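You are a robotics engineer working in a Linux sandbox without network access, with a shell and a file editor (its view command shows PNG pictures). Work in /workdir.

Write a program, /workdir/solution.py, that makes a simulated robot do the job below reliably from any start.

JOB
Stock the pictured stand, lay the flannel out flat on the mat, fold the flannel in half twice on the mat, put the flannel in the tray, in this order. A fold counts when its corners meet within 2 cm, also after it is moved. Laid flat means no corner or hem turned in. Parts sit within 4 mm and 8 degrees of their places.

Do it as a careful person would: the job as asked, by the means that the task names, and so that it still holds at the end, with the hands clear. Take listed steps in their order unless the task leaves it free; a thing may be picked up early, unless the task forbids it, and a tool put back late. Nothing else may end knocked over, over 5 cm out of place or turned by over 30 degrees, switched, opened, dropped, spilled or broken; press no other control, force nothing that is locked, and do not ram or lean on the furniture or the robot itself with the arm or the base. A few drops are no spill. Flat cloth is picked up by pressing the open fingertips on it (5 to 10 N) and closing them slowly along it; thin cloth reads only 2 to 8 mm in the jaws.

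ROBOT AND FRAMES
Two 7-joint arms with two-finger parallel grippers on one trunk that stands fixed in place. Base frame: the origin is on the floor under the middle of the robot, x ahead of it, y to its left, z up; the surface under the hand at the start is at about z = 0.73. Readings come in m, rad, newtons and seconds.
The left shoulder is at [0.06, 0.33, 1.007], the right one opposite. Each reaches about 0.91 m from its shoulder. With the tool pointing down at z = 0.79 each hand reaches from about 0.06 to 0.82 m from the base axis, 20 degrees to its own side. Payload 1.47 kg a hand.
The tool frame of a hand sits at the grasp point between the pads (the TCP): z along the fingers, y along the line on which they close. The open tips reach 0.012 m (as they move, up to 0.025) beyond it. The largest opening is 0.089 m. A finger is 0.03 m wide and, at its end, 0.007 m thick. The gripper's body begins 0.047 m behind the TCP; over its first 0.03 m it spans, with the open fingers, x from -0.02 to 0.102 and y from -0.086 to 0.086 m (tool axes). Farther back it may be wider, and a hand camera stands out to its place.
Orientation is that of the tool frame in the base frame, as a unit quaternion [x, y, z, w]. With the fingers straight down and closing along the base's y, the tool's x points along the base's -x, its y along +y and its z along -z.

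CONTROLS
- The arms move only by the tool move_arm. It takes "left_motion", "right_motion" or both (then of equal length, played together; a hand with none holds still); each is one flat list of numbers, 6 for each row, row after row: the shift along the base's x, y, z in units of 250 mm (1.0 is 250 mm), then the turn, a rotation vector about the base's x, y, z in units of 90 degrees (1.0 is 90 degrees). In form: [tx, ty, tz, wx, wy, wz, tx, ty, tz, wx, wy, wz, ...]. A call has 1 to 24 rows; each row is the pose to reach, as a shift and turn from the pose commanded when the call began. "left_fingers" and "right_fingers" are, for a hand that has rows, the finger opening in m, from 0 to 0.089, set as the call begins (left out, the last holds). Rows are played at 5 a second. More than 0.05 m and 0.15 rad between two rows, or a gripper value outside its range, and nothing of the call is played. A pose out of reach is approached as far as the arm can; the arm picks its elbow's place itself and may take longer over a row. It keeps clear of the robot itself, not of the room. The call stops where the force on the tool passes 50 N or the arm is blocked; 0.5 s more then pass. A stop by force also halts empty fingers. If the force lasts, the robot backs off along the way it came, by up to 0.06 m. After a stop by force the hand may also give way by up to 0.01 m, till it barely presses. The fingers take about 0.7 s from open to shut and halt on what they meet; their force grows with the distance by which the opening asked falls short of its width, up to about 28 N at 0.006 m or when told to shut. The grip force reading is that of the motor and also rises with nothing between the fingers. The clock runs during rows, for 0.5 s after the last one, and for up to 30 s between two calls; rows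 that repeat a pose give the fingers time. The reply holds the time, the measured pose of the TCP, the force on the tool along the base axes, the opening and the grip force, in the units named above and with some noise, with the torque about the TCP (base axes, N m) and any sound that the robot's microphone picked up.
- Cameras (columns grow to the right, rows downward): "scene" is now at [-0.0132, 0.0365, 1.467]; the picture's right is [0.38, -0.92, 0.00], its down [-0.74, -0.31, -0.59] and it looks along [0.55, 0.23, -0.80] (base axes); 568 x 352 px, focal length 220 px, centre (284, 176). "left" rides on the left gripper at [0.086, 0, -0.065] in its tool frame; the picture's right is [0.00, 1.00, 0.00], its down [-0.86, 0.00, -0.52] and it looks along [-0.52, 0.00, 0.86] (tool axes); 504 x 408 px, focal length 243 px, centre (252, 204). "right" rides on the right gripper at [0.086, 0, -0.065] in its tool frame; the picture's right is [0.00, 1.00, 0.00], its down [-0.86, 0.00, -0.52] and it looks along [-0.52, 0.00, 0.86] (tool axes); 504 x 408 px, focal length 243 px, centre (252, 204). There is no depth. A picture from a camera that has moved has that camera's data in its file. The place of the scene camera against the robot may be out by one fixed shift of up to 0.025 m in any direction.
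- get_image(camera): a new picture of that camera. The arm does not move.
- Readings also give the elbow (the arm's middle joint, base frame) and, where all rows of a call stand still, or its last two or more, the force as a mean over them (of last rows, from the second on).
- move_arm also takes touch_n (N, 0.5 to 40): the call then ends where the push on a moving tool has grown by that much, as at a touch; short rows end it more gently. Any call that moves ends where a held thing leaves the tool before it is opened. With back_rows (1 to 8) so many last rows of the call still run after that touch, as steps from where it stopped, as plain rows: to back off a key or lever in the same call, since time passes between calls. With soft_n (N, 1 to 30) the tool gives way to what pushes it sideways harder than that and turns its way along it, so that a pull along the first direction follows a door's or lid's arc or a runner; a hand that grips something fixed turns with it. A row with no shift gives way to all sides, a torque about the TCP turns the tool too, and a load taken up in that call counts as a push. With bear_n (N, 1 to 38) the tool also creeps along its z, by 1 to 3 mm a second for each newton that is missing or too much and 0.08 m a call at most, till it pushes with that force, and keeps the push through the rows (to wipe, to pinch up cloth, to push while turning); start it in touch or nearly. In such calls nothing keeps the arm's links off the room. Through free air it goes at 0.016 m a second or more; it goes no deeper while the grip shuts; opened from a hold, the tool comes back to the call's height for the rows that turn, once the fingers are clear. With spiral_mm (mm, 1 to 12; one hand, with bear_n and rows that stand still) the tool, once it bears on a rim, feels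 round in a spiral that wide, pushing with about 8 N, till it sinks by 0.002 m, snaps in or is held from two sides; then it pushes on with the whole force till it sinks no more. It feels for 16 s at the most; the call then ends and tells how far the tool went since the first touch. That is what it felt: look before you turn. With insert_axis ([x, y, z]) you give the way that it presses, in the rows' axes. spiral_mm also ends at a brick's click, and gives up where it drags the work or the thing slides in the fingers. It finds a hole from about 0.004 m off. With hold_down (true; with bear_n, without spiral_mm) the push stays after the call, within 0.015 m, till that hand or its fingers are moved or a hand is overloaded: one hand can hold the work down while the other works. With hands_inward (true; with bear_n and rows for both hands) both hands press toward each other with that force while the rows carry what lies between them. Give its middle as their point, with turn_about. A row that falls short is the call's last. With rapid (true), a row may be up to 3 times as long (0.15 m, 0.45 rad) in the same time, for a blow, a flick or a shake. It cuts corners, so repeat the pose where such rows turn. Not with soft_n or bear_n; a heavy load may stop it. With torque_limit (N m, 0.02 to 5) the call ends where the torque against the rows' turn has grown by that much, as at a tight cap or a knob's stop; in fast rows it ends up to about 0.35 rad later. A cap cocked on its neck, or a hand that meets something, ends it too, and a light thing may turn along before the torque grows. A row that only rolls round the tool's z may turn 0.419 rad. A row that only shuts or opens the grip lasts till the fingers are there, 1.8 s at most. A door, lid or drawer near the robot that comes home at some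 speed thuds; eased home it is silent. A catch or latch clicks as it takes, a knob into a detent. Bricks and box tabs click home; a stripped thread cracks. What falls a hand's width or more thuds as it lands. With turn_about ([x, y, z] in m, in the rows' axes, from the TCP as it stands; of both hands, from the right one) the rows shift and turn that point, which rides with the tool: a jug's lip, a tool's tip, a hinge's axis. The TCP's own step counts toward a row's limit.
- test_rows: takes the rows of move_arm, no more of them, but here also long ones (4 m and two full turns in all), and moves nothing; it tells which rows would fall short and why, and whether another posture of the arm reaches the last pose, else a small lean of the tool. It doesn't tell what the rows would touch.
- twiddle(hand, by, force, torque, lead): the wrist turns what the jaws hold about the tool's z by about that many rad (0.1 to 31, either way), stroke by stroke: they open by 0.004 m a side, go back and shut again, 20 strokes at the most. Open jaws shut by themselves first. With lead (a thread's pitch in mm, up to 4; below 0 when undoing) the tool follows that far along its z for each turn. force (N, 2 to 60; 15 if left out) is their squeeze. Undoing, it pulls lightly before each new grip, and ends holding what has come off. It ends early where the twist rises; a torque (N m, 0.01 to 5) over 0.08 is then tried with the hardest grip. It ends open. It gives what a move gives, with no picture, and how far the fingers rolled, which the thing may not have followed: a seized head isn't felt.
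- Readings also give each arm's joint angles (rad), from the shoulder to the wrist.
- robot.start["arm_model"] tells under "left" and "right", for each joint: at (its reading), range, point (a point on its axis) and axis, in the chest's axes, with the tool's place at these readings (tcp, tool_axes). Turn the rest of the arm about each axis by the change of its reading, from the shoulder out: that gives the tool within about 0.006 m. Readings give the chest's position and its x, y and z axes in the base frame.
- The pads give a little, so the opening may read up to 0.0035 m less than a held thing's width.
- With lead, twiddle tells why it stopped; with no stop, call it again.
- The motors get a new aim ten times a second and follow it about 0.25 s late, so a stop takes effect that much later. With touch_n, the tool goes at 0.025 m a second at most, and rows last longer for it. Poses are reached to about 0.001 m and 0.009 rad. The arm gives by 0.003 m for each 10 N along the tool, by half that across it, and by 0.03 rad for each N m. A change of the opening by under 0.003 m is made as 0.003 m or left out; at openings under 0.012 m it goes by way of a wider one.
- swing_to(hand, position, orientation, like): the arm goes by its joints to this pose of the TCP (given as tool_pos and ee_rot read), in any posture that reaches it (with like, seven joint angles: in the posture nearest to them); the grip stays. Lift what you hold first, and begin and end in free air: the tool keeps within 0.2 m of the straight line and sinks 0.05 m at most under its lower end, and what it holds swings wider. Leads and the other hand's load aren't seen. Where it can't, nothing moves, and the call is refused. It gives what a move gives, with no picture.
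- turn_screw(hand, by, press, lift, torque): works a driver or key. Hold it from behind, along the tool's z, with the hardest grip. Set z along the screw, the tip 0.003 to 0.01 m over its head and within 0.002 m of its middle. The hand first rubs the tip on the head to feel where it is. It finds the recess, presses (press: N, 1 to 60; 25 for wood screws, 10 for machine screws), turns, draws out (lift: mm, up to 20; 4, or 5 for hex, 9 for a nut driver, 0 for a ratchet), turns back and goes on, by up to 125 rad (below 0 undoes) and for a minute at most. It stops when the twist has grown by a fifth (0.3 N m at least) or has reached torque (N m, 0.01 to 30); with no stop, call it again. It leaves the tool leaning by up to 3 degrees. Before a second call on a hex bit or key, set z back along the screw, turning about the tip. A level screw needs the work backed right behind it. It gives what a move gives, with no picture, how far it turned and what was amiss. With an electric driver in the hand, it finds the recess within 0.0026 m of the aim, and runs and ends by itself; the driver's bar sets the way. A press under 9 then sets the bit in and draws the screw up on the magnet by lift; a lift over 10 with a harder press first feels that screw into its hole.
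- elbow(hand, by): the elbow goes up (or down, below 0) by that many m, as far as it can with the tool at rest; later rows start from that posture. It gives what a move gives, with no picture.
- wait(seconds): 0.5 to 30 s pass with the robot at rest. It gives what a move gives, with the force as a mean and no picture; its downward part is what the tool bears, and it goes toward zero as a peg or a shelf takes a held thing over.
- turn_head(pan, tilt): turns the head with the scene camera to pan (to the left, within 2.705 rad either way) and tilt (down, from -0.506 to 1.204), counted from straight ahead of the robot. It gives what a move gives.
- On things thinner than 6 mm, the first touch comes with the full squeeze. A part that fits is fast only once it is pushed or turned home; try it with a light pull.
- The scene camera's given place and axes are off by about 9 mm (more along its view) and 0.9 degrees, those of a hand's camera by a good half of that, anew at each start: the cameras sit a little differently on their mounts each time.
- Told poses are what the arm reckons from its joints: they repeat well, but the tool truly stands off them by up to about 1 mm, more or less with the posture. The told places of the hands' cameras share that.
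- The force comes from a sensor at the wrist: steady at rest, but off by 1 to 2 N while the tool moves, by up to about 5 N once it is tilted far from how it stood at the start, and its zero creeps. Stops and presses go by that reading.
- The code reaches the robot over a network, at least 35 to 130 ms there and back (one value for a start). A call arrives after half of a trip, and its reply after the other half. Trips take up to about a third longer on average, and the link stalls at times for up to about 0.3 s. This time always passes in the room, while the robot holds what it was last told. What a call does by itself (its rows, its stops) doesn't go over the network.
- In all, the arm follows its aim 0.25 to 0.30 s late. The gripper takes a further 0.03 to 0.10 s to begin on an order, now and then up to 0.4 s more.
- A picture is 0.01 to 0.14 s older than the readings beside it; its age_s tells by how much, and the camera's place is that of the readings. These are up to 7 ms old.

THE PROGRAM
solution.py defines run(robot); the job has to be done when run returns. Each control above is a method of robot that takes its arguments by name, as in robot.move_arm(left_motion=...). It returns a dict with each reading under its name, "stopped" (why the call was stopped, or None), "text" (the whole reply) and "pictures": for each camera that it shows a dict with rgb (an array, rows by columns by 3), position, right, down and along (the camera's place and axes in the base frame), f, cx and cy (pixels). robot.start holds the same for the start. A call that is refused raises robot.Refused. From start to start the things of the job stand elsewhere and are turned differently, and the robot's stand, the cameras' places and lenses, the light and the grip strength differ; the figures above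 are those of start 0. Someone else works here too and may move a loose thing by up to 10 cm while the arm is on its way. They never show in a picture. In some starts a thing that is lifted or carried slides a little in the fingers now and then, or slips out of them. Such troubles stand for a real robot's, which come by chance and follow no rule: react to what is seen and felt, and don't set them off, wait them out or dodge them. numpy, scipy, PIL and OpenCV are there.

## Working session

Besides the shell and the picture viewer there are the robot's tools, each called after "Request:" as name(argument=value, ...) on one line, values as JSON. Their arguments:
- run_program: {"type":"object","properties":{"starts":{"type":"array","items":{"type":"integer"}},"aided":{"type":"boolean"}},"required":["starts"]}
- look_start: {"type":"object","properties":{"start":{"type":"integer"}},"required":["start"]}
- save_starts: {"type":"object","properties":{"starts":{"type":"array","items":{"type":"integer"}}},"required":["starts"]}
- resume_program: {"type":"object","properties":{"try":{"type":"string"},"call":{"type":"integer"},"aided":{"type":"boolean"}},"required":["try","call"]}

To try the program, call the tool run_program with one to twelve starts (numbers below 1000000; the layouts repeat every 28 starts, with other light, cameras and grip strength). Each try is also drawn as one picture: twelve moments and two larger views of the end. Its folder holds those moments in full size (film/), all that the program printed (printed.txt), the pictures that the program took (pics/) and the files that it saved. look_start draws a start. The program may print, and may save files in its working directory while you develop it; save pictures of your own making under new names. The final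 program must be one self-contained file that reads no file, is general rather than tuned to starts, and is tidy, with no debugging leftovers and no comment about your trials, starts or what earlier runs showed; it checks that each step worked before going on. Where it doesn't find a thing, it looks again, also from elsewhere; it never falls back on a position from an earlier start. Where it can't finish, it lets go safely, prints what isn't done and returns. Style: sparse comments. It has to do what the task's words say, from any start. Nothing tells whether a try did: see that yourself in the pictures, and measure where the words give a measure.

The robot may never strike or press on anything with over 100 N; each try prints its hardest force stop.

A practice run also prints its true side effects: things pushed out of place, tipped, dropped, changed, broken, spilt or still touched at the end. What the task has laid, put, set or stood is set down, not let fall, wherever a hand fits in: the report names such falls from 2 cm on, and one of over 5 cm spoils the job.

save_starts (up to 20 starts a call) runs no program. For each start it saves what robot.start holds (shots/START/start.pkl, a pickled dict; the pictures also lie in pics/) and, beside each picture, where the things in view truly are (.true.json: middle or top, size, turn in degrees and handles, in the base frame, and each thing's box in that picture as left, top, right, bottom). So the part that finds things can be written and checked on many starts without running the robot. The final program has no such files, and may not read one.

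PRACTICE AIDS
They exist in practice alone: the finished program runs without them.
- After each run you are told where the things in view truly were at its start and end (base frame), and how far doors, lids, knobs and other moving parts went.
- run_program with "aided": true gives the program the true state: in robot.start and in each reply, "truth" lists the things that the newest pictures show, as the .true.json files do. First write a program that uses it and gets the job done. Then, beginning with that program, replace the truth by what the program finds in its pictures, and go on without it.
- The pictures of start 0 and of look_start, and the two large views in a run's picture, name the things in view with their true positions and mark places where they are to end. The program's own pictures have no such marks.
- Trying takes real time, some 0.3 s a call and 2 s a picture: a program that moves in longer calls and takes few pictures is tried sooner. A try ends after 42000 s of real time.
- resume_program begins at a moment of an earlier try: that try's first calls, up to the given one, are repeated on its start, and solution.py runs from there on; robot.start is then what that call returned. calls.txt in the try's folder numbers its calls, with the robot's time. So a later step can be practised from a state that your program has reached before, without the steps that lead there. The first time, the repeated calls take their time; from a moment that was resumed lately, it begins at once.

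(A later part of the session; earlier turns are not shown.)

View /workdir/view/a.png

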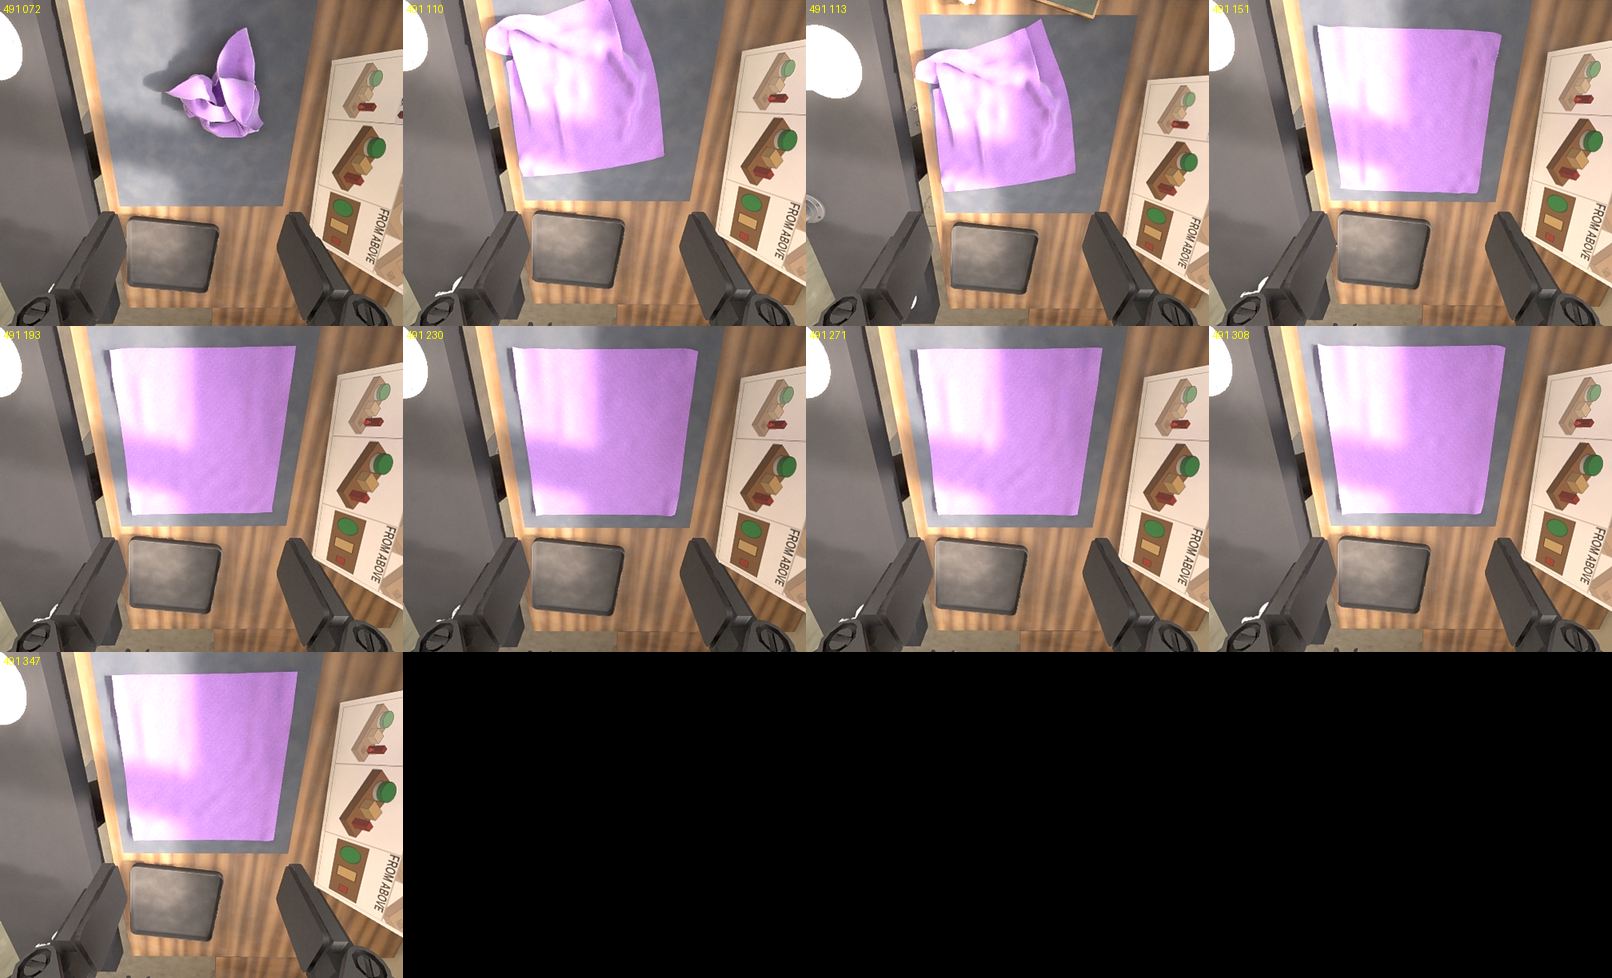

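```bash
cd /workdir; cat src/10_core.py src/20_view.py
```

```text
"""Stocks the polishing stand, then spreads the flannel, folds it twice and lays it in the tray."""
import contextlib
import copy
import itertools
from collections import namedtuple
from functools import cached_property, lru_cache

import cv2
import numpy as np
from scipy import ndimage
from scipy.optimize import least_squares
from scipy.spatial import cKDTree
from scipy.spatial.transform import Rotation as Rot

PI = np.pi
UP = np.array([0.0, 0.0, 1.0])
TABLE = 0.73
BOARD_TOP = TABLE + 0.01
TRAY_FLOOR = TABLE + 0.004
SIDE = 0.335
OPEN = 0.089
HANDS = ("left", "right")
SHOULDER = {"left": np.array([0.06, 0.33, 1.007]), "right": np.array([0.06, -0.33, 1.007])}
CAMERA_MOUNT = np.array([0.086, 0.0, -0.065])
CAMERA_AXES = np.array([[0, 1, 0], [-0.855, 0, -0.519], [-0.519, 0, 0.855]]).T
POINTING_DOWN = Rot.from_quat([0, 1, 0, 0])


class Trouble(Exception):
    """A step could not be done."""


def vec(*parts):
    return np.hstack(parts).astype(float)


def norm(v):
    return np.linalg.norm(v, axis=-1)


def unit(v):
    return np.asarray(v, float) / max(np.linalg.norm(v), 1e-9)


def heading(angle):
    return np.array([np.cos(angle), np.sin(angle)])


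def angle_of(v):
    return np.arctan2(v[1], v[0])


def left_of(v):
    return np.array([-v[1], v[0]])


def wrap(angle, about=0.0, period=2 * PI):
    return (angle - about + period / 2) % period - period / 2 + about


def turned(yaw):
    return Rot.from_rotvec(yaw * UP)


def rises(values, low, high):
    return np.clip((values - low) / (high - low), 0, 1)


def grid(*axes):
    return np.array(list(itertools.product(*axes)), float)


# ---------------------------------------------------------------- the hands

def tip_reach(gap):
    """How far the fingertips stand beyond the TCP; they swing on an arc."""
    return float(np.interp(gap, [0, 0.02, 0.035, 0.05, 0.07, OPEN], [0.0255, 0.0257, 0.025, 0.0235, 0.019, 0.012]))


def finger_points(gap, side, reach):
    return np.vstack([grid((-0.015, 0, 0.015), side * (gap / 2 + vec(0, 0.007 + 0.45 * back)), [reach - back])
                      for back in np.linspace(0, reach + 0.047, 7)])


@lru_cache(maxsize=None)
def hand_points(gap, shut_to):
    """Points all over a hand whose fingers close from one opening to another."""
    body = grid(np.linspace(-0.02, 0.02, 3), np.linspace(-0.086, 0.086, 9), (-0.047, -0.077))
    camera = grid(np.linspace(0.04, 0.102, 4), np.linspace(-0.03, 0.03, 4), (-0.047, -0.09))
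    wrist = np.array([vec((0.052 if z < 0.2 else 0.06) * heading(a), -z) for a in np.arange(12) * PI / 6 for z in np.arange(0.09, 0.42, 0.04)])
    return np.vstack([body, camera, wrist] + [finger_points(gap, side, tip_reach(shut_to)) for side in (-1, 1)])


class Pose:
    """A tool pose: place, yaw (not wrapped) and lean (the level way in which the fingers point, in rad)."""

    def __init__(self, p, yaw, lean=(0.0, 0.0)):
        self.p, self.yaw, self.lean = np.array(p, float), float(yaw), np.array(lean, float)

    @staticmethod
    def of(p, rot, near_yaw):
        z = rot.apply(UP)
        lean = unit(z[:2]) * np.arctan2(norm(z[:2]), -z[2])
        x = (Pose.tilt(lean).inv() * rot).apply([1, 0, 0])
        return Pose(p, wrap(angle_of(-x), near_yaw), lean)

    @staticmethod
    def tilt(lean):
        return Rot.from_rotvec([lean[1], -lean[0], 0.0])

    @staticmethod
    def by_point(place, yaw, lean=(0.0, 0.0), point=(0.0, 0.0, 0.0255)):
        """The pose that brings a point of the tool (the shut fingertips, if none is named) to a place."""
        pose = Pose(place, yaw, lean)
        return pose.moved(-pose.rot.apply(point))

    @cached_property
    def rot(self):
        return Pose.tilt(self.lean) * turned(self.yaw) * POINTING_DOWN

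    def point(self, local):
        return self.p + self.rot.apply(local)

    def moved(self, shift):
        return Pose(self.p + shift, self.yaw, self.lean)

    def at_height(self, z):
        return Pose(vec(self.p[:2], z), self.yaw, self.lean)

    def backed(self, distance):
        return Pose(self.point(-distance * UP), self.yaw, self.lean)

    def toward(self, other, share):
        return Pose(self.p + share * (other.p - self.p), self.yaw + share * (other.yaw - self.yaw),
                    self.lean + share * (other.lean - self.lean))


def azimuth(hand, p):
    return angle_of(np.asarray(p)[:2] - SHOULDER[hand][:2])


def wrist_slack(hand, pose):
    """How far the last joint is from its end stop, in rad; the stop is where the camera faces the shoulder."""
    turn = pose.yaw - azimuth(hand, pose.point([0, 0, -0.25]))
    return min(-0.09 - turn, turn + 6.19)


def reach_slack(hand, pose):
    """How much farther the arm could stretch, in m."""
    axis = pose.rot.apply(UP)
    flange = pose.p - 0.247 * axis - SHOULDER[hand]
    across = flange - axis * (flange @ axis)
    return 0.64 - norm(flange - 0.076 * unit(across))


def within_reach(hand, pose):
    return wrist_slack(hand, pose) > 0.3 and reach_slack(hand, pose) > 0.005


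def other_hand(hand):
    return HANDS[hand == "left"]


def apart(first, second):
    """The room between the two hands at these poses."""
    a, b = (pose.point(hand_points(0.05, 0)) for pose in (first, second))
    return cKDTree(a).query(b)[0].min()


def viewpoint(target, height, yaw, slant=0.0):
    """The pose whose camera is height above the target and sees it clear of the fingers, slant off the plumb line."""
    ahead = heading(yaw)
    eye = vec(np.asarray(target)[:2] - ahead * height * np.tan(slant), TABLE + height)
    return Pose.by_point(eye, yaw, ahead * (slant - 0.3), CAMERA_MOUNT)


class Rig:
    """The robot, with the poses last commanded and the corrections of the hand cameras' mounts."""

    def __init__(self, robot):
        self.robot, self.now, self.sounds = robot, robot.start, ""
        self.aim = {hand: self.pose(hand) for hand in HANDS}
        self.mount = {hand: np.zeros(6) for hand in HANDS}

    def pose(self, hand):
        p, wrist = np.array(self.now[hand + "_tool_pos"]), self.now[hand + "_joint angles"][6]
        near_yaw = azimuth(hand, p) - PI + (wrist if hand == "left" else -wrist)
        return Pose.of(p, Rot.from_quat(self.now[hand + "_ee_rot"]), near_yaw)

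    def force(self, hand):
        return np.array(self.now.get(hand + "_mean force", self.now[hand + "_wrist_force"]))

    def gap(self, hand):
        return self.now[hand + "_finger_gap"]

    def bumped(self):
        return "leant on" in self.now["text"] or "was blocked" in self.now["text"]

    def rows(self, hand, poses):
        start = self.aim[hand]
        back = start.rot.inv()
        return [float(x) for q in poses for x in vec((q.p - start.p) / 0.25, (q.rot * back).as_rotvec() / (PI / 2))]

    def play(self, tracks, fingers=None, **options):
        """Plays a pose a row for each hand. Returns whether all rows ran to their end."""
        count = len(next(iter(tracks.values())))
        for first in range(0, count, 24):
            part = {hand: track[first:first + 24] for hand, track in tracks.items()}
            call = {hand + "_motion": self.rows(hand, poses) for hand, poses in part.items()}
            if fingers is not None and first == 0:
                call.update({hand + "_fingers": float(np.clip(fingers, 0, OPEN)) for hand in part})
            self.now = self.robot.move_arm(**call, **options)
            self.sounds += "".join(text for text in self.now["text"].splitlines() if text.startswith("heard"))
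            whole = not self.now["stopped"] and "out of reach" not in self.now["text"]
            for hand, poses in part.items():
                rested = len(poses) > 1 and poses[-1] is poses[-2] and norm(self.force(hand)) < 2.5
                self.aim[hand] = poses[-1] if whole and not options and not rested else self.pose(hand)
            if not whole:
                return False
        return True

    def tracks(self, routes, step, rest):
        """Cuts routes (waypoints for each hand, None to stay) into rows of at most step metres."""
        tracks = {hand: [self.aim[hand]] for hand in routes}
        for goals in zip(*routes.values()):
            legs = [(track[-1], goal or track[-1]) for track, goal in zip(tracks.values(), goals)]
            size = max(max(norm(b.p - a.p) / step, np.hypot(b.yaw - a.yaw, norm(b.lean - a.lean)) / 0.13) for a, b in legs)
            count = max(1, int(np.ceil(size)))
            for track, (a, b) in zip(tracks.values(), legs):
                track += [a.toward(b, (k + 1) / count) for k in range(count)]
        return {hand: track[1:] + track[-1:] * rest for hand, track in tracks.items()}

    def move(self, routes, step=0.04, fingers=None, rest=0, **options):
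        return self.play(self.tracks(routes, step, rest), fingers, **options)

    def go(self, hand, *route, **options):
        return self.move({hand: route}, **options)

    def stay(self, hands, rows=1, fingers=None, **options):
        hands = [hands] if isinstance(hands, str) else hands
        return self.play({hand: [self.aim[hand]] * rows for hand in hands}, fingers, **options)

    def settle(self, hand, pose, step=0.02):
        """Goes to a pose and works off what the arm misses it by."""
        for _ in range(3):
            if not self.go(hand, pose, step=step, rest=2):
                return False
            there = self.pose(hand)
            if norm(there.p - pose.p) < 0.0004 and (there.rot * pose.rot.inv()).magnitude() < 0.005:
                break
        return True

    def can_play(self, routes):
        """Asks the robot whether the arms could follow these routes."""
        tracks = self.tracks(routes, 0.2, 0)
        count = len(next(iter(tracks.values())))
        picks = np.unique(np.linspace(0, count - 1, min(count, 24)).round().astype(int))
        reply = self.robot.test_rows(**{hand + "_motion": self.rows(hand, [track[k] for k in picks])
                                        for hand, track in tracks.items()})
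        return "every row is in reach" in reply["text"]

    def swing(self, hand, pose):
        """Goes to a pose in free air by the joints, ending with the elbow up."""
        sign, bearing = (-1 if hand == "left" else 1), azimuth(hand, pose.p)
        like = [sign * bearing, 0.0, 0.0, 1.8, 0.0, 1.3, -sign * (pose.yaw - bearing + PI)]
        try:
            self.now = self.robot.swing_to(hand=hand, position=pose.p.tolist(), orientation=pose.rot.as_quat().tolist(),
                                           like=[float(angle) for angle in like])
        except self.robot.Refused:
            return False
        self.aim[hand] = pose
        return self.stay(hand, 2)

    def raise_elbow(self, hand):
        """Gets an elbow that has sunk toward the other arm out of its way."""
        aside = left_of(heading(azimuth(hand, self.aim[hand].p))) @ (self.now[hand + "_elbow"] - SHOULDER[hand])[:2]
        if aside * np.sign(SHOULDER[hand][1]) < -0.05:
            with contextlib.suppress(self.robot.Refused):
                self.now = self.robot.elbow(hand=hand, by=0.1)
            dbg("elbow", hand, aside, self.now[hand + "_elbow"], self.now[hand + "_joint angles"])

    def look(self, hand):
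        picture = self.robot.get_image(camera=hand)["pictures"][hand]
        return View(picture, self.mount[hand], self.gap(hand))


# ---------------------------------------------------------------- pictures

class View:
    """A picture with its camera; mount corrects the told camera (shift and turn in its own axes)."""

    def __init__(self, picture, mount, gap=OPEN):
        self.picture, self.rgb, self.gap = picture, picture["rgb"], gap
        told = np.column_stack([picture["right"], picture["down"], picture["along"]])
        self.eye = picture["position"] + told @ mount[:3]
        self.axes = told @ Rot.from_rotvec(mount[3:]).as_matrix()
        self.f, self.centre = picture["f"], np.array([picture["cx"], picture["cy"]]) - 0.5

    def project(self, points):
        local = (np.asarray(points) - self.eye) @ self.axes
        return self.centre + self.f * local[..., :2] / np.maximum(local[..., 2:], 1e-3)

    def rays(self, pixels):
        flat = (np.asarray(pixels, float) - self.centre) / self.f
        return np.concatenate([flat, np.ones(flat.shape[:-1] + (1,))], -1) @ self.axes.T

    def on_plane(self, pixels, z):
        rays = self.rays(pixels)
        return self.eye + rays * (z - self.eye[2]) / np.minimum(rays[..., 2:], -1e-3)

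    def blank(self, outlines=()):
        """A mask of the picture without its border and without the hulls of these sets of pixels."""
        mask = np.pad(np.ones(np.subtract(self.rgb.shape[:2], 6), np.uint8), 3)
        for pixels in outlines:
            hull = cv2.convexHull(np.clip(pixels, -2000, 2000).round().astype(np.int32))
            cv2.polylines(cv2.fillConvexPoly(mask, hull, 0), [hull], True, 0, 5)
        return mask

    @cached_property
    def mask(self):
        """The pixels that the hand's own fingers leave free."""
        fingers = [(finger_points(self.gap - 0.003, side, tip_reach(self.gap) - 0.002) - CAMERA_MOUNT) @ CAMERA_AXES for side in (-1, 1)]
        mask = self.blank(self.centre + self.f * local[:, :2] / local[:, 2:] for local in fingers)
        mask[int(self.centre[1] + 0.72 * self.f):] = 0
        return mask

    def masked(self, mask):
        view = copy.copy(self)
        view.mask = mask
        return view

    def without(self, things):
        return self.masked(self.mask & self.blank(self.project(thing.hull()) for thing in things))

    def shows(self, pixels):
        cols, rows = (np.clip(pixels[..., k].round(), 0, self.mask.shape[1 - k] - 1).astype(int) for k in (0, 1))
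        return self.mask[rows, cols] > 0

    @cached_property
    def smooth(self):
        return cv2.GaussianBlur(self.rgb.astype(np.float32), (0, 0), 0.6) + 12

    @cached_property
    def tones(self):
        """Brightness, red over green and green over blue, on log scales."""
        red, green, blue = np.log(self.smooth).transpose(2, 0, 1)
        return np.dstack([(red + green + blue) / 3, red - green, green - blue])


def sample(image, pixels):
    pixels = pixels.astype(np.float32)
    return cv2.remap(image, pixels[..., 0], pixels[..., 1], cv2.INTER_LINEAR, borderMode=cv2.BORDER_REPLICATE)


class Plan:
    """A square grid on a level plane, onto which pictures are drawn as seen from above."""

    def __init__(self, middle, size, cell, z=TABLE):
        self.count, self.cell, self.z = int(size / cell), cell, z
        self.corner = np.asarray(middle)[:2] + size / 2
        self.places = self.place(np.indices((self.count, self.count))[::-1].transpose(1, 2, 0))

    def place(self, pixels):
        return self.corner - np.asarray(pixels, float)[..., ::-1] * self.cell

    def pixel(self, places):
        return (self.corner - np.asarray(places)[..., :2])[..., ::-1] / self.cell

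    def draw(self, view, image):
        """The image on this grid, and where the view shows the grid."""
        pixels = view.project(np.dstack([self.places, np.full(self.places.shape[:2], self.z)]))
        return sample(image, pixels), view.shows(pixels)


def grain(plan, view):
    tone, seen = plan.draw(view, view.tones[..., 0])
    fine = cv2.GaussianBlur(tone, (0, 0), 0.8) - cv2.GaussianBlur(tone, (0, 0), 6)
    fine /= np.sqrt(cv2.GaussianBlur(fine ** 2, (0, 0), 8)) + 0.015
    return np.clip(128 + 50 * fine, 0, 255).astype(np.uint8), ndimage.binary_erosion(seen, iterations=10)


def same_spots(first, second):
    """Pixels of two grain pictures that show the same spots."""
    here = cv2.goodFeaturesToTrack(first[0], 150, 0.02, 12, mask=(first[1] & second[1]).astype(np.uint8), blockSize=9)
    if here is None:
        return np.zeros((2, 0, 2))
    there = cv2.calcOpticalFlowPyrLK(first[0], second[0], here, None, winSize=(25, 25), maxLevel=2)[0]
    pairs = [(a, b) for a, b in zip(here[:, 0], there[:, 0]) if norm(a - b) < 15 and np.corrcoef(
        cv2.getRectSubPix(first[0], (25, 25), a).ravel(), cv2.getRectSubPix(second[0], (25, 25), b).ravel())[0, 1] > 0.6]
    return np.reshape(pairs, (-1, 2, 2)).transpose(1, 0, 2)


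def calibrate(pictures, middle):
    """The mount correction with which pictures from all round agree about the table and the board."""
    mount, plan = np.zeros(6), Plan(middle, 0.8, 0.0016)
    for scale in (0.003, 0.001):
        views = [View(picture, mount) for picture in pictures]
        grains = [grain(plan, view) for view in views]
        links = []
        for pair in itertools.combinations(range(len(views)), 2):
            spots = plan.place(same_spots(*(grains[k] for k in pair)))
            links.append([(k, views[k].project(np.insert(places, 2, TABLE, 1))) for k, places in zip(pair, spots)])

        def misfit(guess):
            tried = [View(picture, guess) for picture in pictures]
            low, high = (np.vstack([tried[a].on_plane(pa, z) - tried[b].on_plane(pb, z) for (a, pa), (b, pb) in links])[:, :2]
                         for z in (TABLE, BOARD_TOP))
            return vec(np.where((norm(low) < norm(high))[:, None], low, high).ravel() / scale, guess[:3] / 0.01, guess[3:] / 0.02)

        mount = least_squares(misfit, mount, loss="cauchy", x_scale=0.005).x
    return mount
```

```bash
cd /workdir; cat src/40_outline.py src/45_room.py src/90_main.py src/28_bench.py
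```

```text
# ---------------------------------------------------------------- seeing the flannel

Tip = namedtuple("Tip", "p index angle ways")


def purple(view):
    """Above 0 where a pixel has the flannel's colour."""
    _, red, green = view.tones.transpose(2, 0, 1)
    return np.minimum(red - green - 0.4, 3 * np.minimum(-green - 0.1, red + 0.03))


def crossing(first, second):
    """Where the lines through two runs of points cross."""
    normals = [np.linalg.svd(points - points.mean(0))[2][1] for points in (first, second)]
    return np.linalg.lstsq(normals, [normal @ points.mean(0) for normal, points in zip(normals, (first, second))], rcond=None)[0]


class Outline:
    """The flannel's outline on the table as one picture shows it, counter-clockwise."""
    STEP = 0.002

    def __init__(self, view, middle, size, height):
        self.view, self.plan = view, Plan(middle, size, 0.0012, TABLE + height)
        image, seen = self.plan.draw(view, purple(view))
        labels, count = ndimage.label(ndimage.binary_opening((image > 0) & seen, iterations=1))
        sizes = np.bincount(labels.ravel(), minlength=2)[1:]
        self.mask = ndimage.binary_fill_holes(labels == np.argmax(sizes) + 1)
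        self.area, self.tips = self.mask.sum() * self.plan.cell ** 2, []
        self.found = self.whole = self.area > 0.0008
        if self.found:
            self.trace(cv2.distanceTransform(np.pad(seen[1:-1, 1:-1], 1).astype(np.uint8), cv2.DIST_L2, 3) * self.plan.cell)

    def trace(self, margin):
        pixels = max(cv2.findContours(self.mask.astype(np.uint8), cv2.RETR_EXTERNAL, cv2.CHAIN_APPROX_NONE)[0], key=len)[:, 0]
        points = ndimage.gaussian_filter1d(self.plan.place(pixels), 1.0, axis=0, mode="wrap")
        points = points if cv2.contourArea(points.astype(np.float32), True) > 0 else points[::-1]
        run = vec(0, np.cumsum(norm(np.roll(points, -1, 0) - points)))
        self.points = np.column_stack([np.interp(np.arange(0, run[-1], self.STEP), run, vec(column, column[0])) for column in points.T])
        self.inside = self.plan.places[self.mask][::7]
        self.middle = self.inside.mean(0)
        open_view = sample(margin, self.plan.pixel(self.points)[None])[0] > 0.005
        self.whole, self.seen = open_view.all(), open_view
        ahead, behind = (np.roll(self.points, -k, 0) - self.points for k in (14, -14))
        angles = (angle_of(behind.T) - angle_of(ahead.T)) % (2 * PI)
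        sharpest = (angles == ndimage.minimum_filter1d(angles, 15, mode="wrap")) & ndimage.minimum_filter1d(open_view, 15, mode="wrap")
        self.tips = [self.tip_at(index, angles[index]) for index in np.flatnonzero(sharpest & (angles < 2.5))]

    def tip_at(self, index, angle):
        legs = {side: self.points[(index + side * np.arange(3, 18)) % len(self.points)] for side in (1, -1)}
        p, sharp = self.points[index], crossing(*legs.values())
        p = sharp if norm(sharp - p) < 0.005 else p
        return Tip(p, index, angle, {side: unit(leg[6:].mean(0) - p) for side, leg in legs.items()})

    def covers(self, place):
        return sample(self.mask.astype(np.uint8), self.plan.pixel(place)[None, None])[0, 0] > 0

    @cached_property
    def box(self):
        """The corners of the smallest rectangle round the outline: near left, near right, far right, far left."""
        corners = cv2.boxPoints(cv2.minAreaRect(self.points.astype(np.float32))).astype(float)
        corners = corners[np.argsort(angle_of((corners - self.middle).T))]
        return np.roll(corners, -np.argmax([unit(corners[k] - corners[(k + 1) % 4]) @ heading(1.4) for k in range(4)]), 0)

    @cached_property
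    def corners(self):
        return np.array([self.tip_at(np.argmin(norm(self.points - corner)), PI / 2).p for corner in self.box])

    @property
    def size(self):
        """The width and the length of that rectangle, as the robot faces it."""
        return norm(self.box[1:3] - self.box[:2])

    def unevenness(self):
        """By how much the outline falls short of the flat flannel's, in m."""
        sides, diagonals = norm(np.roll(self.corners, -1, 0) - self.corners), norm(self.corners[:2] - self.corners[2:])
        return max(SIDE - sides.min(), 1.414 * SIDE - diagonals.mean(), SIDE - self.area / SIDE)

    def beside(self, side, shares):
        """The points of the outline at these shares of the way along a side: 0 near, 1 right, 2 far, 3 left."""
        start, end = self.box[side % 4], self.box[(side + 1) % 4]
        return self.points[[np.argmin(norm(self.points - start - share * (end - start))) for share in shares]]

    @cached_property
    def frame(self):
        """Where the lines of the four sides cross."""
        sides = [self.beside(side, np.linspace(0.1, 0.9, 25)) for side in range(4)]
        return np.array([crossing(sides[k - 1], sides[k]) for k in range(4)])

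    def shear(self):
        """By how much the right side is ahead of the left one, either way."""
        return np.ptp(norm(self.frame[:2] - self.frame[2:])) / 1.414

    def bluntness(self):
        """How much is missing of each corner."""
        return np.array([((corner - self.points) @ unit(corner - self.middle)).min() for corner in self.frame])

    def midline(self, side):
        """The points of a side and of the opposite one that lie halfway between the other two."""
        shares = np.linspace(0.08, 0.24, 9)
        inner = np.array([(self.beside(side + 1, run) + self.beside(side + 3, 1 - run)).mean(0) / 2 for run in (shares, 1 - shares)])
        way = unit(inner[1] - inner[0])
        return np.array([inner[0] + way * ((self.beside(side + k, (0.45, 0.5, 0.55)).mean(0) - inner[0]) @ way) for k in (0, 2)])

    def crease_ends(self):
        """The ends of the near side, left and right; stray corners further back do not shift them."""
        near, shares = self.beside(0, np.linspace(0.1, 0.9, 25)), np.linspace(0.1, 0.35, 12)
        along = np.linalg.svd(near - near.mean(0))[2][0]
        return np.array([near.mean(0) + along * ((side.mean(0) - near.mean(0)) @ along) for side in (self.beside(3, 1 - shares), self.beside(1, shares))])

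    def curl(self, corner, view):
        """About how high a corner stands: by that much it seems to stick out in a low view from over the cloth."""
        low = Outline(view, corner, 0.34, self.plan.z - TABLE)
        points = low.points[low.seen] if low.found else np.zeros((0, 2))
        beyond = np.array([-cv2.pointPolygonTest(self.points.astype(np.float32), tuple(point), True) for point in points])
        tip, hems = beyond[norm(points - corner) < 0.035], beyond[np.abs(norm(points - corner) - 0.09) < 0.03]
        return tip.max() - np.median(hems) if len(tip) and len(hems) else 0.0

    def is_folded(self, width, length, leeway):
        """Whether it is a rectangle of this size; layers that do not meet make it larger and leave its corners empty."""
        excess = self.size - [width, length] - 0.002
        return bool((np.abs(excess) < 0.0095 + leeway).all() and self.area > (0.962 - 4 * leeway) * self.size.prod())

    def open_side(self):
        """The ends of the side at which a strip or a packet unfolds; none if it is neither."""
        return self.box[1:3] if self.is_folded(SIDE / 2, SIDE, 0.035) else self.box[2:] if self.is_folded(SIDE / 2, SIDE / 2, 0.025) else []

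    def outermost(self, place, way):
        """The point of the outline near a place that sticks out most along a way."""
        offsets = self.points - place
        return self.points[np.argmax(offsets @ way - 8 * norm(offsets) ** 2)]

    def unmoved(self, views):
        """Whether new pictures show each side of the outline where it was."""
        ahead = np.roll(self.points, -4, 0) - np.roll(self.points, 4, 0)
        inward = 0.008 * left_of(ahead.T).T / norm(ahead)[:, None]
        seen, agrees = np.zeros((2, len(ahead)), bool)
        for view in views:
            inner, outer = (view.project(np.insert(self.points + side * inward, 2, self.plan.z, 1)) for side in (1, -1))
            shown = view.shows(inner) & view.shows(outer)
            seen |= shown
            agrees |= shown & (sample(purple(view), inner[None])[0] > 0) & (sample(purple(view), outer[None])[0] < 0)
        sides = [seen & (inward @ unit(a - b) > 0.006) for a, b in zip(self.box, np.roll(self.box, 1, 0))]
        dbg("unmoved", [(side.sum(), agrees[side].sum()) for side in sides])
        return all(agrees[side].mean() > 0.4 for side in sides if side.sum() > 20)

    def tip_near(self, place, into):
        """The nearest tip from which the cloth lies the way into; None if there is none."""
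        tips = [tip for tip in self.tips if norm(tip.p - place) < 0.03 and tip.angle < 2.2 and unit(tip.ways[1] + tip.ways[-1]) @ unit(into) > 0.6]
        return min(tips, key=lambda tip: norm(tip.p - place)).p if tips else None

    def hems(self):
        """Pairs of tips that may be the two ends of a hem, the likeliest first, each with a cost."""
        found, count, spread = [], len(self.points), rises(self.area / SIDE ** 2, 0.35, 0.7)
        for a, b in itertools.permutations(self.tips, 2):
            length = norm(b.p - a.p)
            if (b.index - a.index) % count < 0.55 * count and 0.1 < length < SIDE + 0.02:
                outside = np.mean((self.inside - a.p) @ left_of(unit(b.p - a.p)) < -0.004)
                blunt = sum(2 * rises(tip.angle, 1.7, 2.5) + 0.8 * abs(tip.angle - 0.6 - spread) for tip in (a, b))
                found.append((blunt + 14 * outside + abs(SIDE - length) * (4 + 14 * spread) + 25 * max(0, 0.16 - length), a, b))
        return sorted(found, key=lambda hem: hem[0])


# ---------------------------------------------------------------- making room on the mat

def footprint(thing):
    return thing.point(grid(np.linspace(-1, 1, 9), np.linspace(-1, 1, 9), [0]) * thing.shape.size / 2)


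def shifted(thing, shift, turn):
    return Thing(thing.shape, thing.p + vec(shift, 0), turned(turn) * thing.rot)


def tray_heading(tray):
    """The one of the tray's two ways along which the wrists can lay the flannel in."""
    return wrap(tray.yaw, -0.25, PI / 2)


class Clearer:
    """Slides the tray and the leaflet off the mat, by less than would put them out of place."""
    MOST_SHIFT = 0.042

    def __init__(self, bench):
        self.bench, self.rig = bench, bench.rig

    def find_tray(self):
        bench, place = self.bench, self.bench[TRAY].p
        for attempt in range(4):
            views = [bench.view_of("right", place, 0.33 + 0.03 * attempt, yaw - attempt, 0.15) for yaw in (-1.6, -0.5)[:1 + (attempt > 0)]]
            tray = find_level(TRAY, views, place, np.arange(0, PI / 2, 0.04))
            dbg("tray", tray.score, against_truth(tray))
            if tray.score > 0.4 and norm(tray.p - place) < 0.04:
                return bench.note(tray)
            place = tray.p if tray.score > 0.3 else place
        return bench[TRAY]

    def check_leaflet(self, goal):
        bench, front = self.bench, goal.point([-0.12, 0, 0])[:2]
        bench.park("right")
        leaflet = find_leaflet([bench.view_of("left", front + [0, y], 0.34, -PI / 2, 0.1) for y in (-0.08, 0.08)], goal)
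        dbg("leaflet", leaflet.score, against_truth(leaflet), leaflet.p, leaflet.yaw, "goal", goal.p, goal.yaw)
        if leaflet.score > 0.2:
            bench.note(leaflet)

    def tray_goal(self, tray):
        """Where the tray is least in the way and well turned; None if it is good enough where it is."""
        def cost(place):
            hull = footprint(place)
            crowding = max(0, self.bench[MAT].inset(hull).max()) + max(0, 0.01 - self.bench[LEAFLET].distance(hull).min())
            return crowding + 0.2 * max(0, abs(tray_heading(place) + 0.25) - 0.4)

        goals = [(shifted(tray, (0, -shift), turn), 0.1 * shift + 0.01 * abs(turn))
                 for shift, turn in grid(np.linspace(0, self.MOST_SHIFT, 5), np.linspace(-0.4, 0.4, 17))]
        goal = min(goals, key=lambda option: cost(option[0]) + option[1])[0]
        return goal if cost(goal) < cost(tray) - 0.012 else None

    def slide_tray(self, tray, goal):
        """Takes the tray by its rim and slides it."""
        rig, bench, options = self.rig, self.bench, []
        for side, flip in grid(np.arange(4) * PI / 2, (-PI / 2, PI / 2)):
            rim = vec(heading(side) * (TRAY.size[0] / 2 - 0.003), -0.001)
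            yaw = wrap(tray.yaw + side + flip, azimuth("right", tray.point(rim)) - PI)
            poses = [Pose.by_point(place.point(rim), yaw + wrap(place.yaw - tray.yaw)) for place in (tray, goal)]
            if all(within_reach("right", pose) and bench.hand_room(pose, 0.04, 0, skip=[TRAY]) > 0 for pose in poses):
                options.append((heading(tray.yaw + side) @ [0.3, 1] + 0.1 * abs(yaw - rig.aim["right"].yaw), poses))
        if not options:
            return
        start, end = min(options, key=lambda option: option[0])[1]
        if not bench.travel("right", start.moved(0.04 * UP), fingers=0.035):
            return
        seen = fit(tray, [rig.look("right")], (6, 4, 3, 2), LEVEL)
        dbg("tray again", seen.score, seen.p - tray.p, "goal", goal.p - tray.p, goal.yaw - tray.yaw)
        if seen.score > 0.3 and norm(seen.p - tray.p) < 0.008 and rig.go("right", start, step=0.005, rest=1, touch_n=6):
            rig.stay("right", 2, fingers=0.014)
            rig.stay("right", 2, fingers=0)
            dbg("tray grip", rig.gap("right"), rig.force("right"))
            if rig.gap("right") > 0.001:
                rig.go("right", end, step=0.004, rest=2, touch_n=15)
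            dbg("tray slid", rig.gap("right"), rig.force("right"), rig.pose("right").p - end.p)
            rig.stay("right", 3, fingers=0.03)
        rig.go("right", rig.pose("right").moved(0.05 * UP), step=0.02, rest=1)

    def pusher(self, hand, start, end):
        """Poses before and after a push on the leaflet's front in which only the fingertips touch it."""
        bench, way = self.bench, heading(self.bench[LEAFLET].yaw)
        body = hand_points(0.0, 0.0)[hand_points(0.0, 0.0)[:, 2] < -0.03]
        for lean, turn in sorted(grid((0.2, 0.35, 0.5), np.arange(-1.6, 1.7, 0.4)), key=lambda pair: pair[0] + 0.2 * abs(pair[1])):
            yaw = wrap(angle_of(way) + turn, azimuth(hand, start) - PI)
            tips = vec(way, 0) * (0.015 * abs(np.cos(turn)) + 0.007 * abs(np.sin(turn)))
            before, touching, after = (Pose.by_point(place - tips, yaw, lean * way) for place in (start - vec(0.02 * way, 0), start, end))
            if within_reach(hand, before) and within_reach(hand, after) and bench.room(touching.point(body)) > 0:
                return before, after
        return None

    def push_leaflet(self):
        """Pushes the leaflet back and square with the fingertips of both hands, low on its front."""
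        rig, bench, leaflet = self.rig, self.bench, self.bench[LEAFLET]
        if bench[MAT].inset(footprint(leaflet)).max() < 0.003:
            return
        turn = np.clip(-leaflet.yaw, -0.3, 0.3)
        goal = shifted(leaflet, 0.034 * heading(leaflet.yaw + turn / 2), turn)
        pushes = {hand: self.pusher(hand, *(place.point([-0.0855, side, -0.1025]) for place in (leaflet, goal)))
                  for hand, side in zip(HANDS, (0.13, -0.13))}
        dbg("pushes", [push and (push[0].p, push[0].yaw, push[0].lean) for push in pushes.values()])
        if all(pushes.values()) and all(bench.travel(hand, pushes[hand][0], fingers=0) for hand in HANDS):
            rig.move({hand: [pushes[hand][1]] for hand in HANDS}, step=0.004, rest=1, touch_n=18)
            dbg("pushed", rig.now["stopped"], rig.force("left"), rig.force("right"))
            rig.move({hand: [rig.aim[hand].moved([-0.03, 0, 0.08])] for hand in HANDS}, step=0.02)
            self.check_leaflet(goal)

    def run(self):
        self.bench.park("left")
        for _ in range(2):
            tray = self.find_tray()
            goal = self.tray_goal(tray)
            if goal is None:
                break
            self.slide_tray(tray, goal)
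            after = self.find_tray()
            if norm(after.p - tray.p) > 0.004 or abs(wrap(after.yaw - tray.yaw, 0, PI / 2)) > 0.05:
                break
        self.push_leaflet()


# ---------------------------------------------------------------- the job

def run(robot):
    bench = Bench(Rig(robot))
    try:
        bench.survey()
    except Exception as trouble:
        print(f"Neither the stand nor the flannel is done: {trouble}.")
        return
    for worker, undone in ((Stocker(bench), "The stand is not fully stocked"), (Folder(bench), "The flannel is not folded and in the tray")):
        try:
            worker.run()
        except Exception as trouble:
            print(f"{undone}: {trouble}.")
            dbg(__import__("traceback").format_exc()[-900:])
            bench.bumps = 0
            with contextlib.suppress(Trouble, robot.Refused):
                worker.let_go()
    with contextlib.suppress(Trouble, robot.Refused):
        for hand in HANDS:
            bench.park(hand)
# ---------------------------------------------------------------- the work bench

class Bench:
    """What is known to stand on the table, and moves that keep clear of it."""

    def __init__(self, rig):
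        self.rig, self.things, self.bumps = rig, {}, 0
        self.wall, self.lowest = np.inf, TABLE

    def __getitem__(self, shape):
        return self.things[shape]

    def note(self, thing):
        self.things[thing.shape] = thing
        return thing

    def room(self, points, skip=(), floor=TABLE + 0.001):
        """How far points keep from all things but those skipped, beyond the berth that each needs."""
        rooms = [thing.distance(points).min() - shape.berth for shape, thing in self.things.items() if shape not in skip and shape is not MAT]
        sill = 0.055 * (points[:, 2] > TABLE + 0.3)
        return min(rooms + [points[:, 2].min() - floor, self.wall - (points[:, 1] + sill).max()])

    def hand_room(self, pose, gap=OPEN, shut_to=None, **options):
        return self.room(pose.point(hand_points(round(gap, 3), round(gap if shut_to is None else shut_to, 3))), **options)

    def support(self, place):
        return BOARD_TOP if self[BOARD].inset(place)[0] > 0 else TRAY_FLOOR if self[TRAY].inset(place)[0] > 0 else TABLE

    def route(self, hand, goal, load=None):
        """The lowest clear way up, over and down to a goal; load is a held thing in the tool's frame."""
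        start, gap, skip = self.rig.aim[hand], self.rig.gap(hand), [load.shape] if load else []
        points = np.vstack([hand_points(round(gap, 2), 0)] + ([load.hull()] if load else []))
        middle, other = start.toward(goal, 0.5), self.rig.aim[other_hand(hand)]
        inner = Pose(vec(0.38, np.clip(middle.p[1], -0.1, 0.55), 0), middle.yaw)
        aside = [Pose(pose.p + 0.14 * unit((pose.p - other.p) * [1, 1, 0]), pose.yaw) for pose in (start, goal)]
        berth = min(0.04, apart(start, other), apart(goal, other)) - 0.008
        for via in ([], [inner], aside):
            for z in np.arange(max(TABLE + 0.04, self.lowest), TABLE + 0.3, 0.01):
                way = [pose.at_height(max(z, pose.p[2])) for pose in [start] + via + [goal]]
                steps = [a.toward(b, share) for a, b in zip(way, way[1:]) for share in np.linspace(0, 1, 9)]
                if all(self.room(pose.point(points), skip) > (0.006 if load else 0.015) for pose in steps):
                    if all(apart(pose, other) > berth for pose in steps):
                        return way + [goal]
                    break
        return [start.at_height(max(start.p[2], TABLE + 0.2)), goal.at_height(max(goal.p[2], TABLE + 0.2)), goal]

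    def travel(self, hand, goal, load=None, fingers=None):
        """Takes a hand to a goal; where the arm's posture is in the way, it swings into a new one up in the air."""
        rig, route = self.rig, self.route(hand, goal, load)
        if not rig.can_play({hand: route}):
            here = rig.aim[hand]
            above = [pose.at_height(max(pose.p[2], TABLE + 0.18)) for pose in (here, goal)]
            inner = Pose(vec(0.4, np.clip(goal.p[1], -0.1, 0.55), TABLE + 0.2), goal.yaw)
            rig.go(hand, above[0])
            if not rig.swing(hand, inner) or not rig.can_play({hand: self.route(hand, goal, load)}):
                return False
            route = self.route(hand, goal, load)
        arrived = rig.go(hand, *route, step=0.03 if load else 0.045, fingers=fingers, rest=2)
        if not arrived and rig.bumped():
            self.back_off(hand)
        return arrived

    def back_off(self, hand):
        """Frees an arm that has met something: toward the open middle of the table and upright."""
        self.bumps += 1
        here = self.rig.pose(hand)
        away = vec(0.05 * unit(vec(0.42, 0.25) - here.p[:2]), 0.01)
        self.rig.go(hand, Pose(here.p + away, here.yaw, here.lean / 2), step=0.01, rest=2)
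        if self.bumps > 4:
            raise Trouble("an arm keeps meeting something")

    def park(self, hand):
        pose = Pose((0.36, 0.52, TABLE + 0.22), -1.8) if hand == "left" else Pose((0.33, -0.17, TABLE + 0.22), -1.6)
        if norm(self.rig.aim[hand].p - pose.p) > 0.02:
            self.travel(hand, pose)

    def unwind(self, hand):
        """Brings an arm whose shoulder has wound up back into its plain posture."""
        if abs(self.rig.now[hand + "_joint angles"][2]) > 1.1:
            pose = Pose((0.43, 0.38 if hand == "left" else -0.17, TABLE + 0.24), -1.7)
            dbg("unwind", hand, self.rig.now[hand + "_joint angles"])
            if self.travel(hand, pose):
                self.rig.swing(hand, pose)
            dbg("unwound", hand, self.rig.now[hand + "_joint angles"])

    def view_of(self, hand, target, height, yaw, slant):
        """A picture of a spot, from the wanted side or the nearest one that is free and in reach."""
        for turn, more in sorted(grid(np.arange(-3, 3.1, 0.3), (0, 0.2, 0.4)), key=lambda pair: abs(pair[0]) + 2 * pair[1]):
            pose = viewpoint(target, height, yaw + turn, slant + more)
            if within_reach(hand, pose) and self.hand_room(pose) > 0.015 and self.travel(hand, pose, fingers=OPEN):
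                break
        return self.rig.look(hand)

    def find(self, search, views, hand, place, sure=0.35):
        """Notes what a search of the pictures finds; while that is doubtful, the hand looks again from other sides."""
        for attempt in range(4):
            thing = search(views)
            if thing.score > sure:
                return self.note(thing)
            views = views + [self.view_of(hand, place + 0.07 * heading(2 * attempt + k), 0.4, -0.5 - attempt - k, 0.2) for k in (0, 1.5)]
        raise Trouble(f"the {thing.shape.name} was not found")

    def survey(self):
        """Looks round with both hands, calibrates their cameras and finds everything."""
        rig, pictures = self.rig, {hand: [] for hand in HANDS}
        tours = {"left": [((0.56, 0.56), -0.3, 0.25), ((0.36, 0.58), -0.3, 0.1), ((0.46, 0.6), -1.6, 0.15),
                          ((0.39, 0.58), -3.0, 0.2), ((0.46, 0.6), -4.4, 0.3)],
                 "right": [((0.58, 0.14), 0.15, 0.5), ((0.42, -0.04), -0.3, 0.2), ((0.42, -0.1), -1.6, 0.1),
                           ((0.36, -0.05), -3.0, 0.2), ((0.44, 0.16), -4.4, 0.45)]}
        rig.move({hand: [rig.aim[hand].at_height(max(rig.aim[hand].p[2], TABLE + 0.28))] for hand in HANDS}, fingers=OPEN)
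        for stops in zip(*tours.values()):
            rig.move({hand: [viewpoint(target, 0.37, yaw, slant)] for hand, (target, yaw, slant) in zip(tours, stops)}, rest=2)
            for hand in HANDS:
                pictures[hand].append(rig.look(hand).picture)
        rig.move({"left": [Pose((0.4, 0.56, 1.0), -3.0)], "right": [Pose((0.3, -0.22, 1.0), -3.0)]})
        views = {}
        for hand, middle in (("left", (0.45, 0.5)), ("right", (0.45, 0.0))):
            rig.mount[hand] = calibrate(pictures[hand], middle)
            views[hand] = [View(picture, rig.mount[hand]) for picture in pictures[hand]]
        both = views["left"] + views["right"]
        self.find(find_leaflet, both, "left", vec(0.55, 0.2), 0.2)
        self.find(find_mat, both, "left", vec(0.47, 0.2))
        for shape, hand, place, yaws in ((BOARD, "left", vec(0.45, 0.55), np.arange(-0.5, 0.5, 0.03)),
                                         (TRAY, "right", vec(0.45, -0.08), np.arange(0, PI / 2, 0.04))):
            self.find(lambda seen: find_level(shape, seen, place, yaws), views[hand], hand, place)
        self.wall = find_wall(views["left"], self[BOARD])
        self.note(find_stand(views["left"], self[BOARD].p + [0.04, 0, 0], 0.66))
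        for shape in PARTS:
            self.note(find_part(shape, views["left"], self[BOARD].p, 0.62))
```

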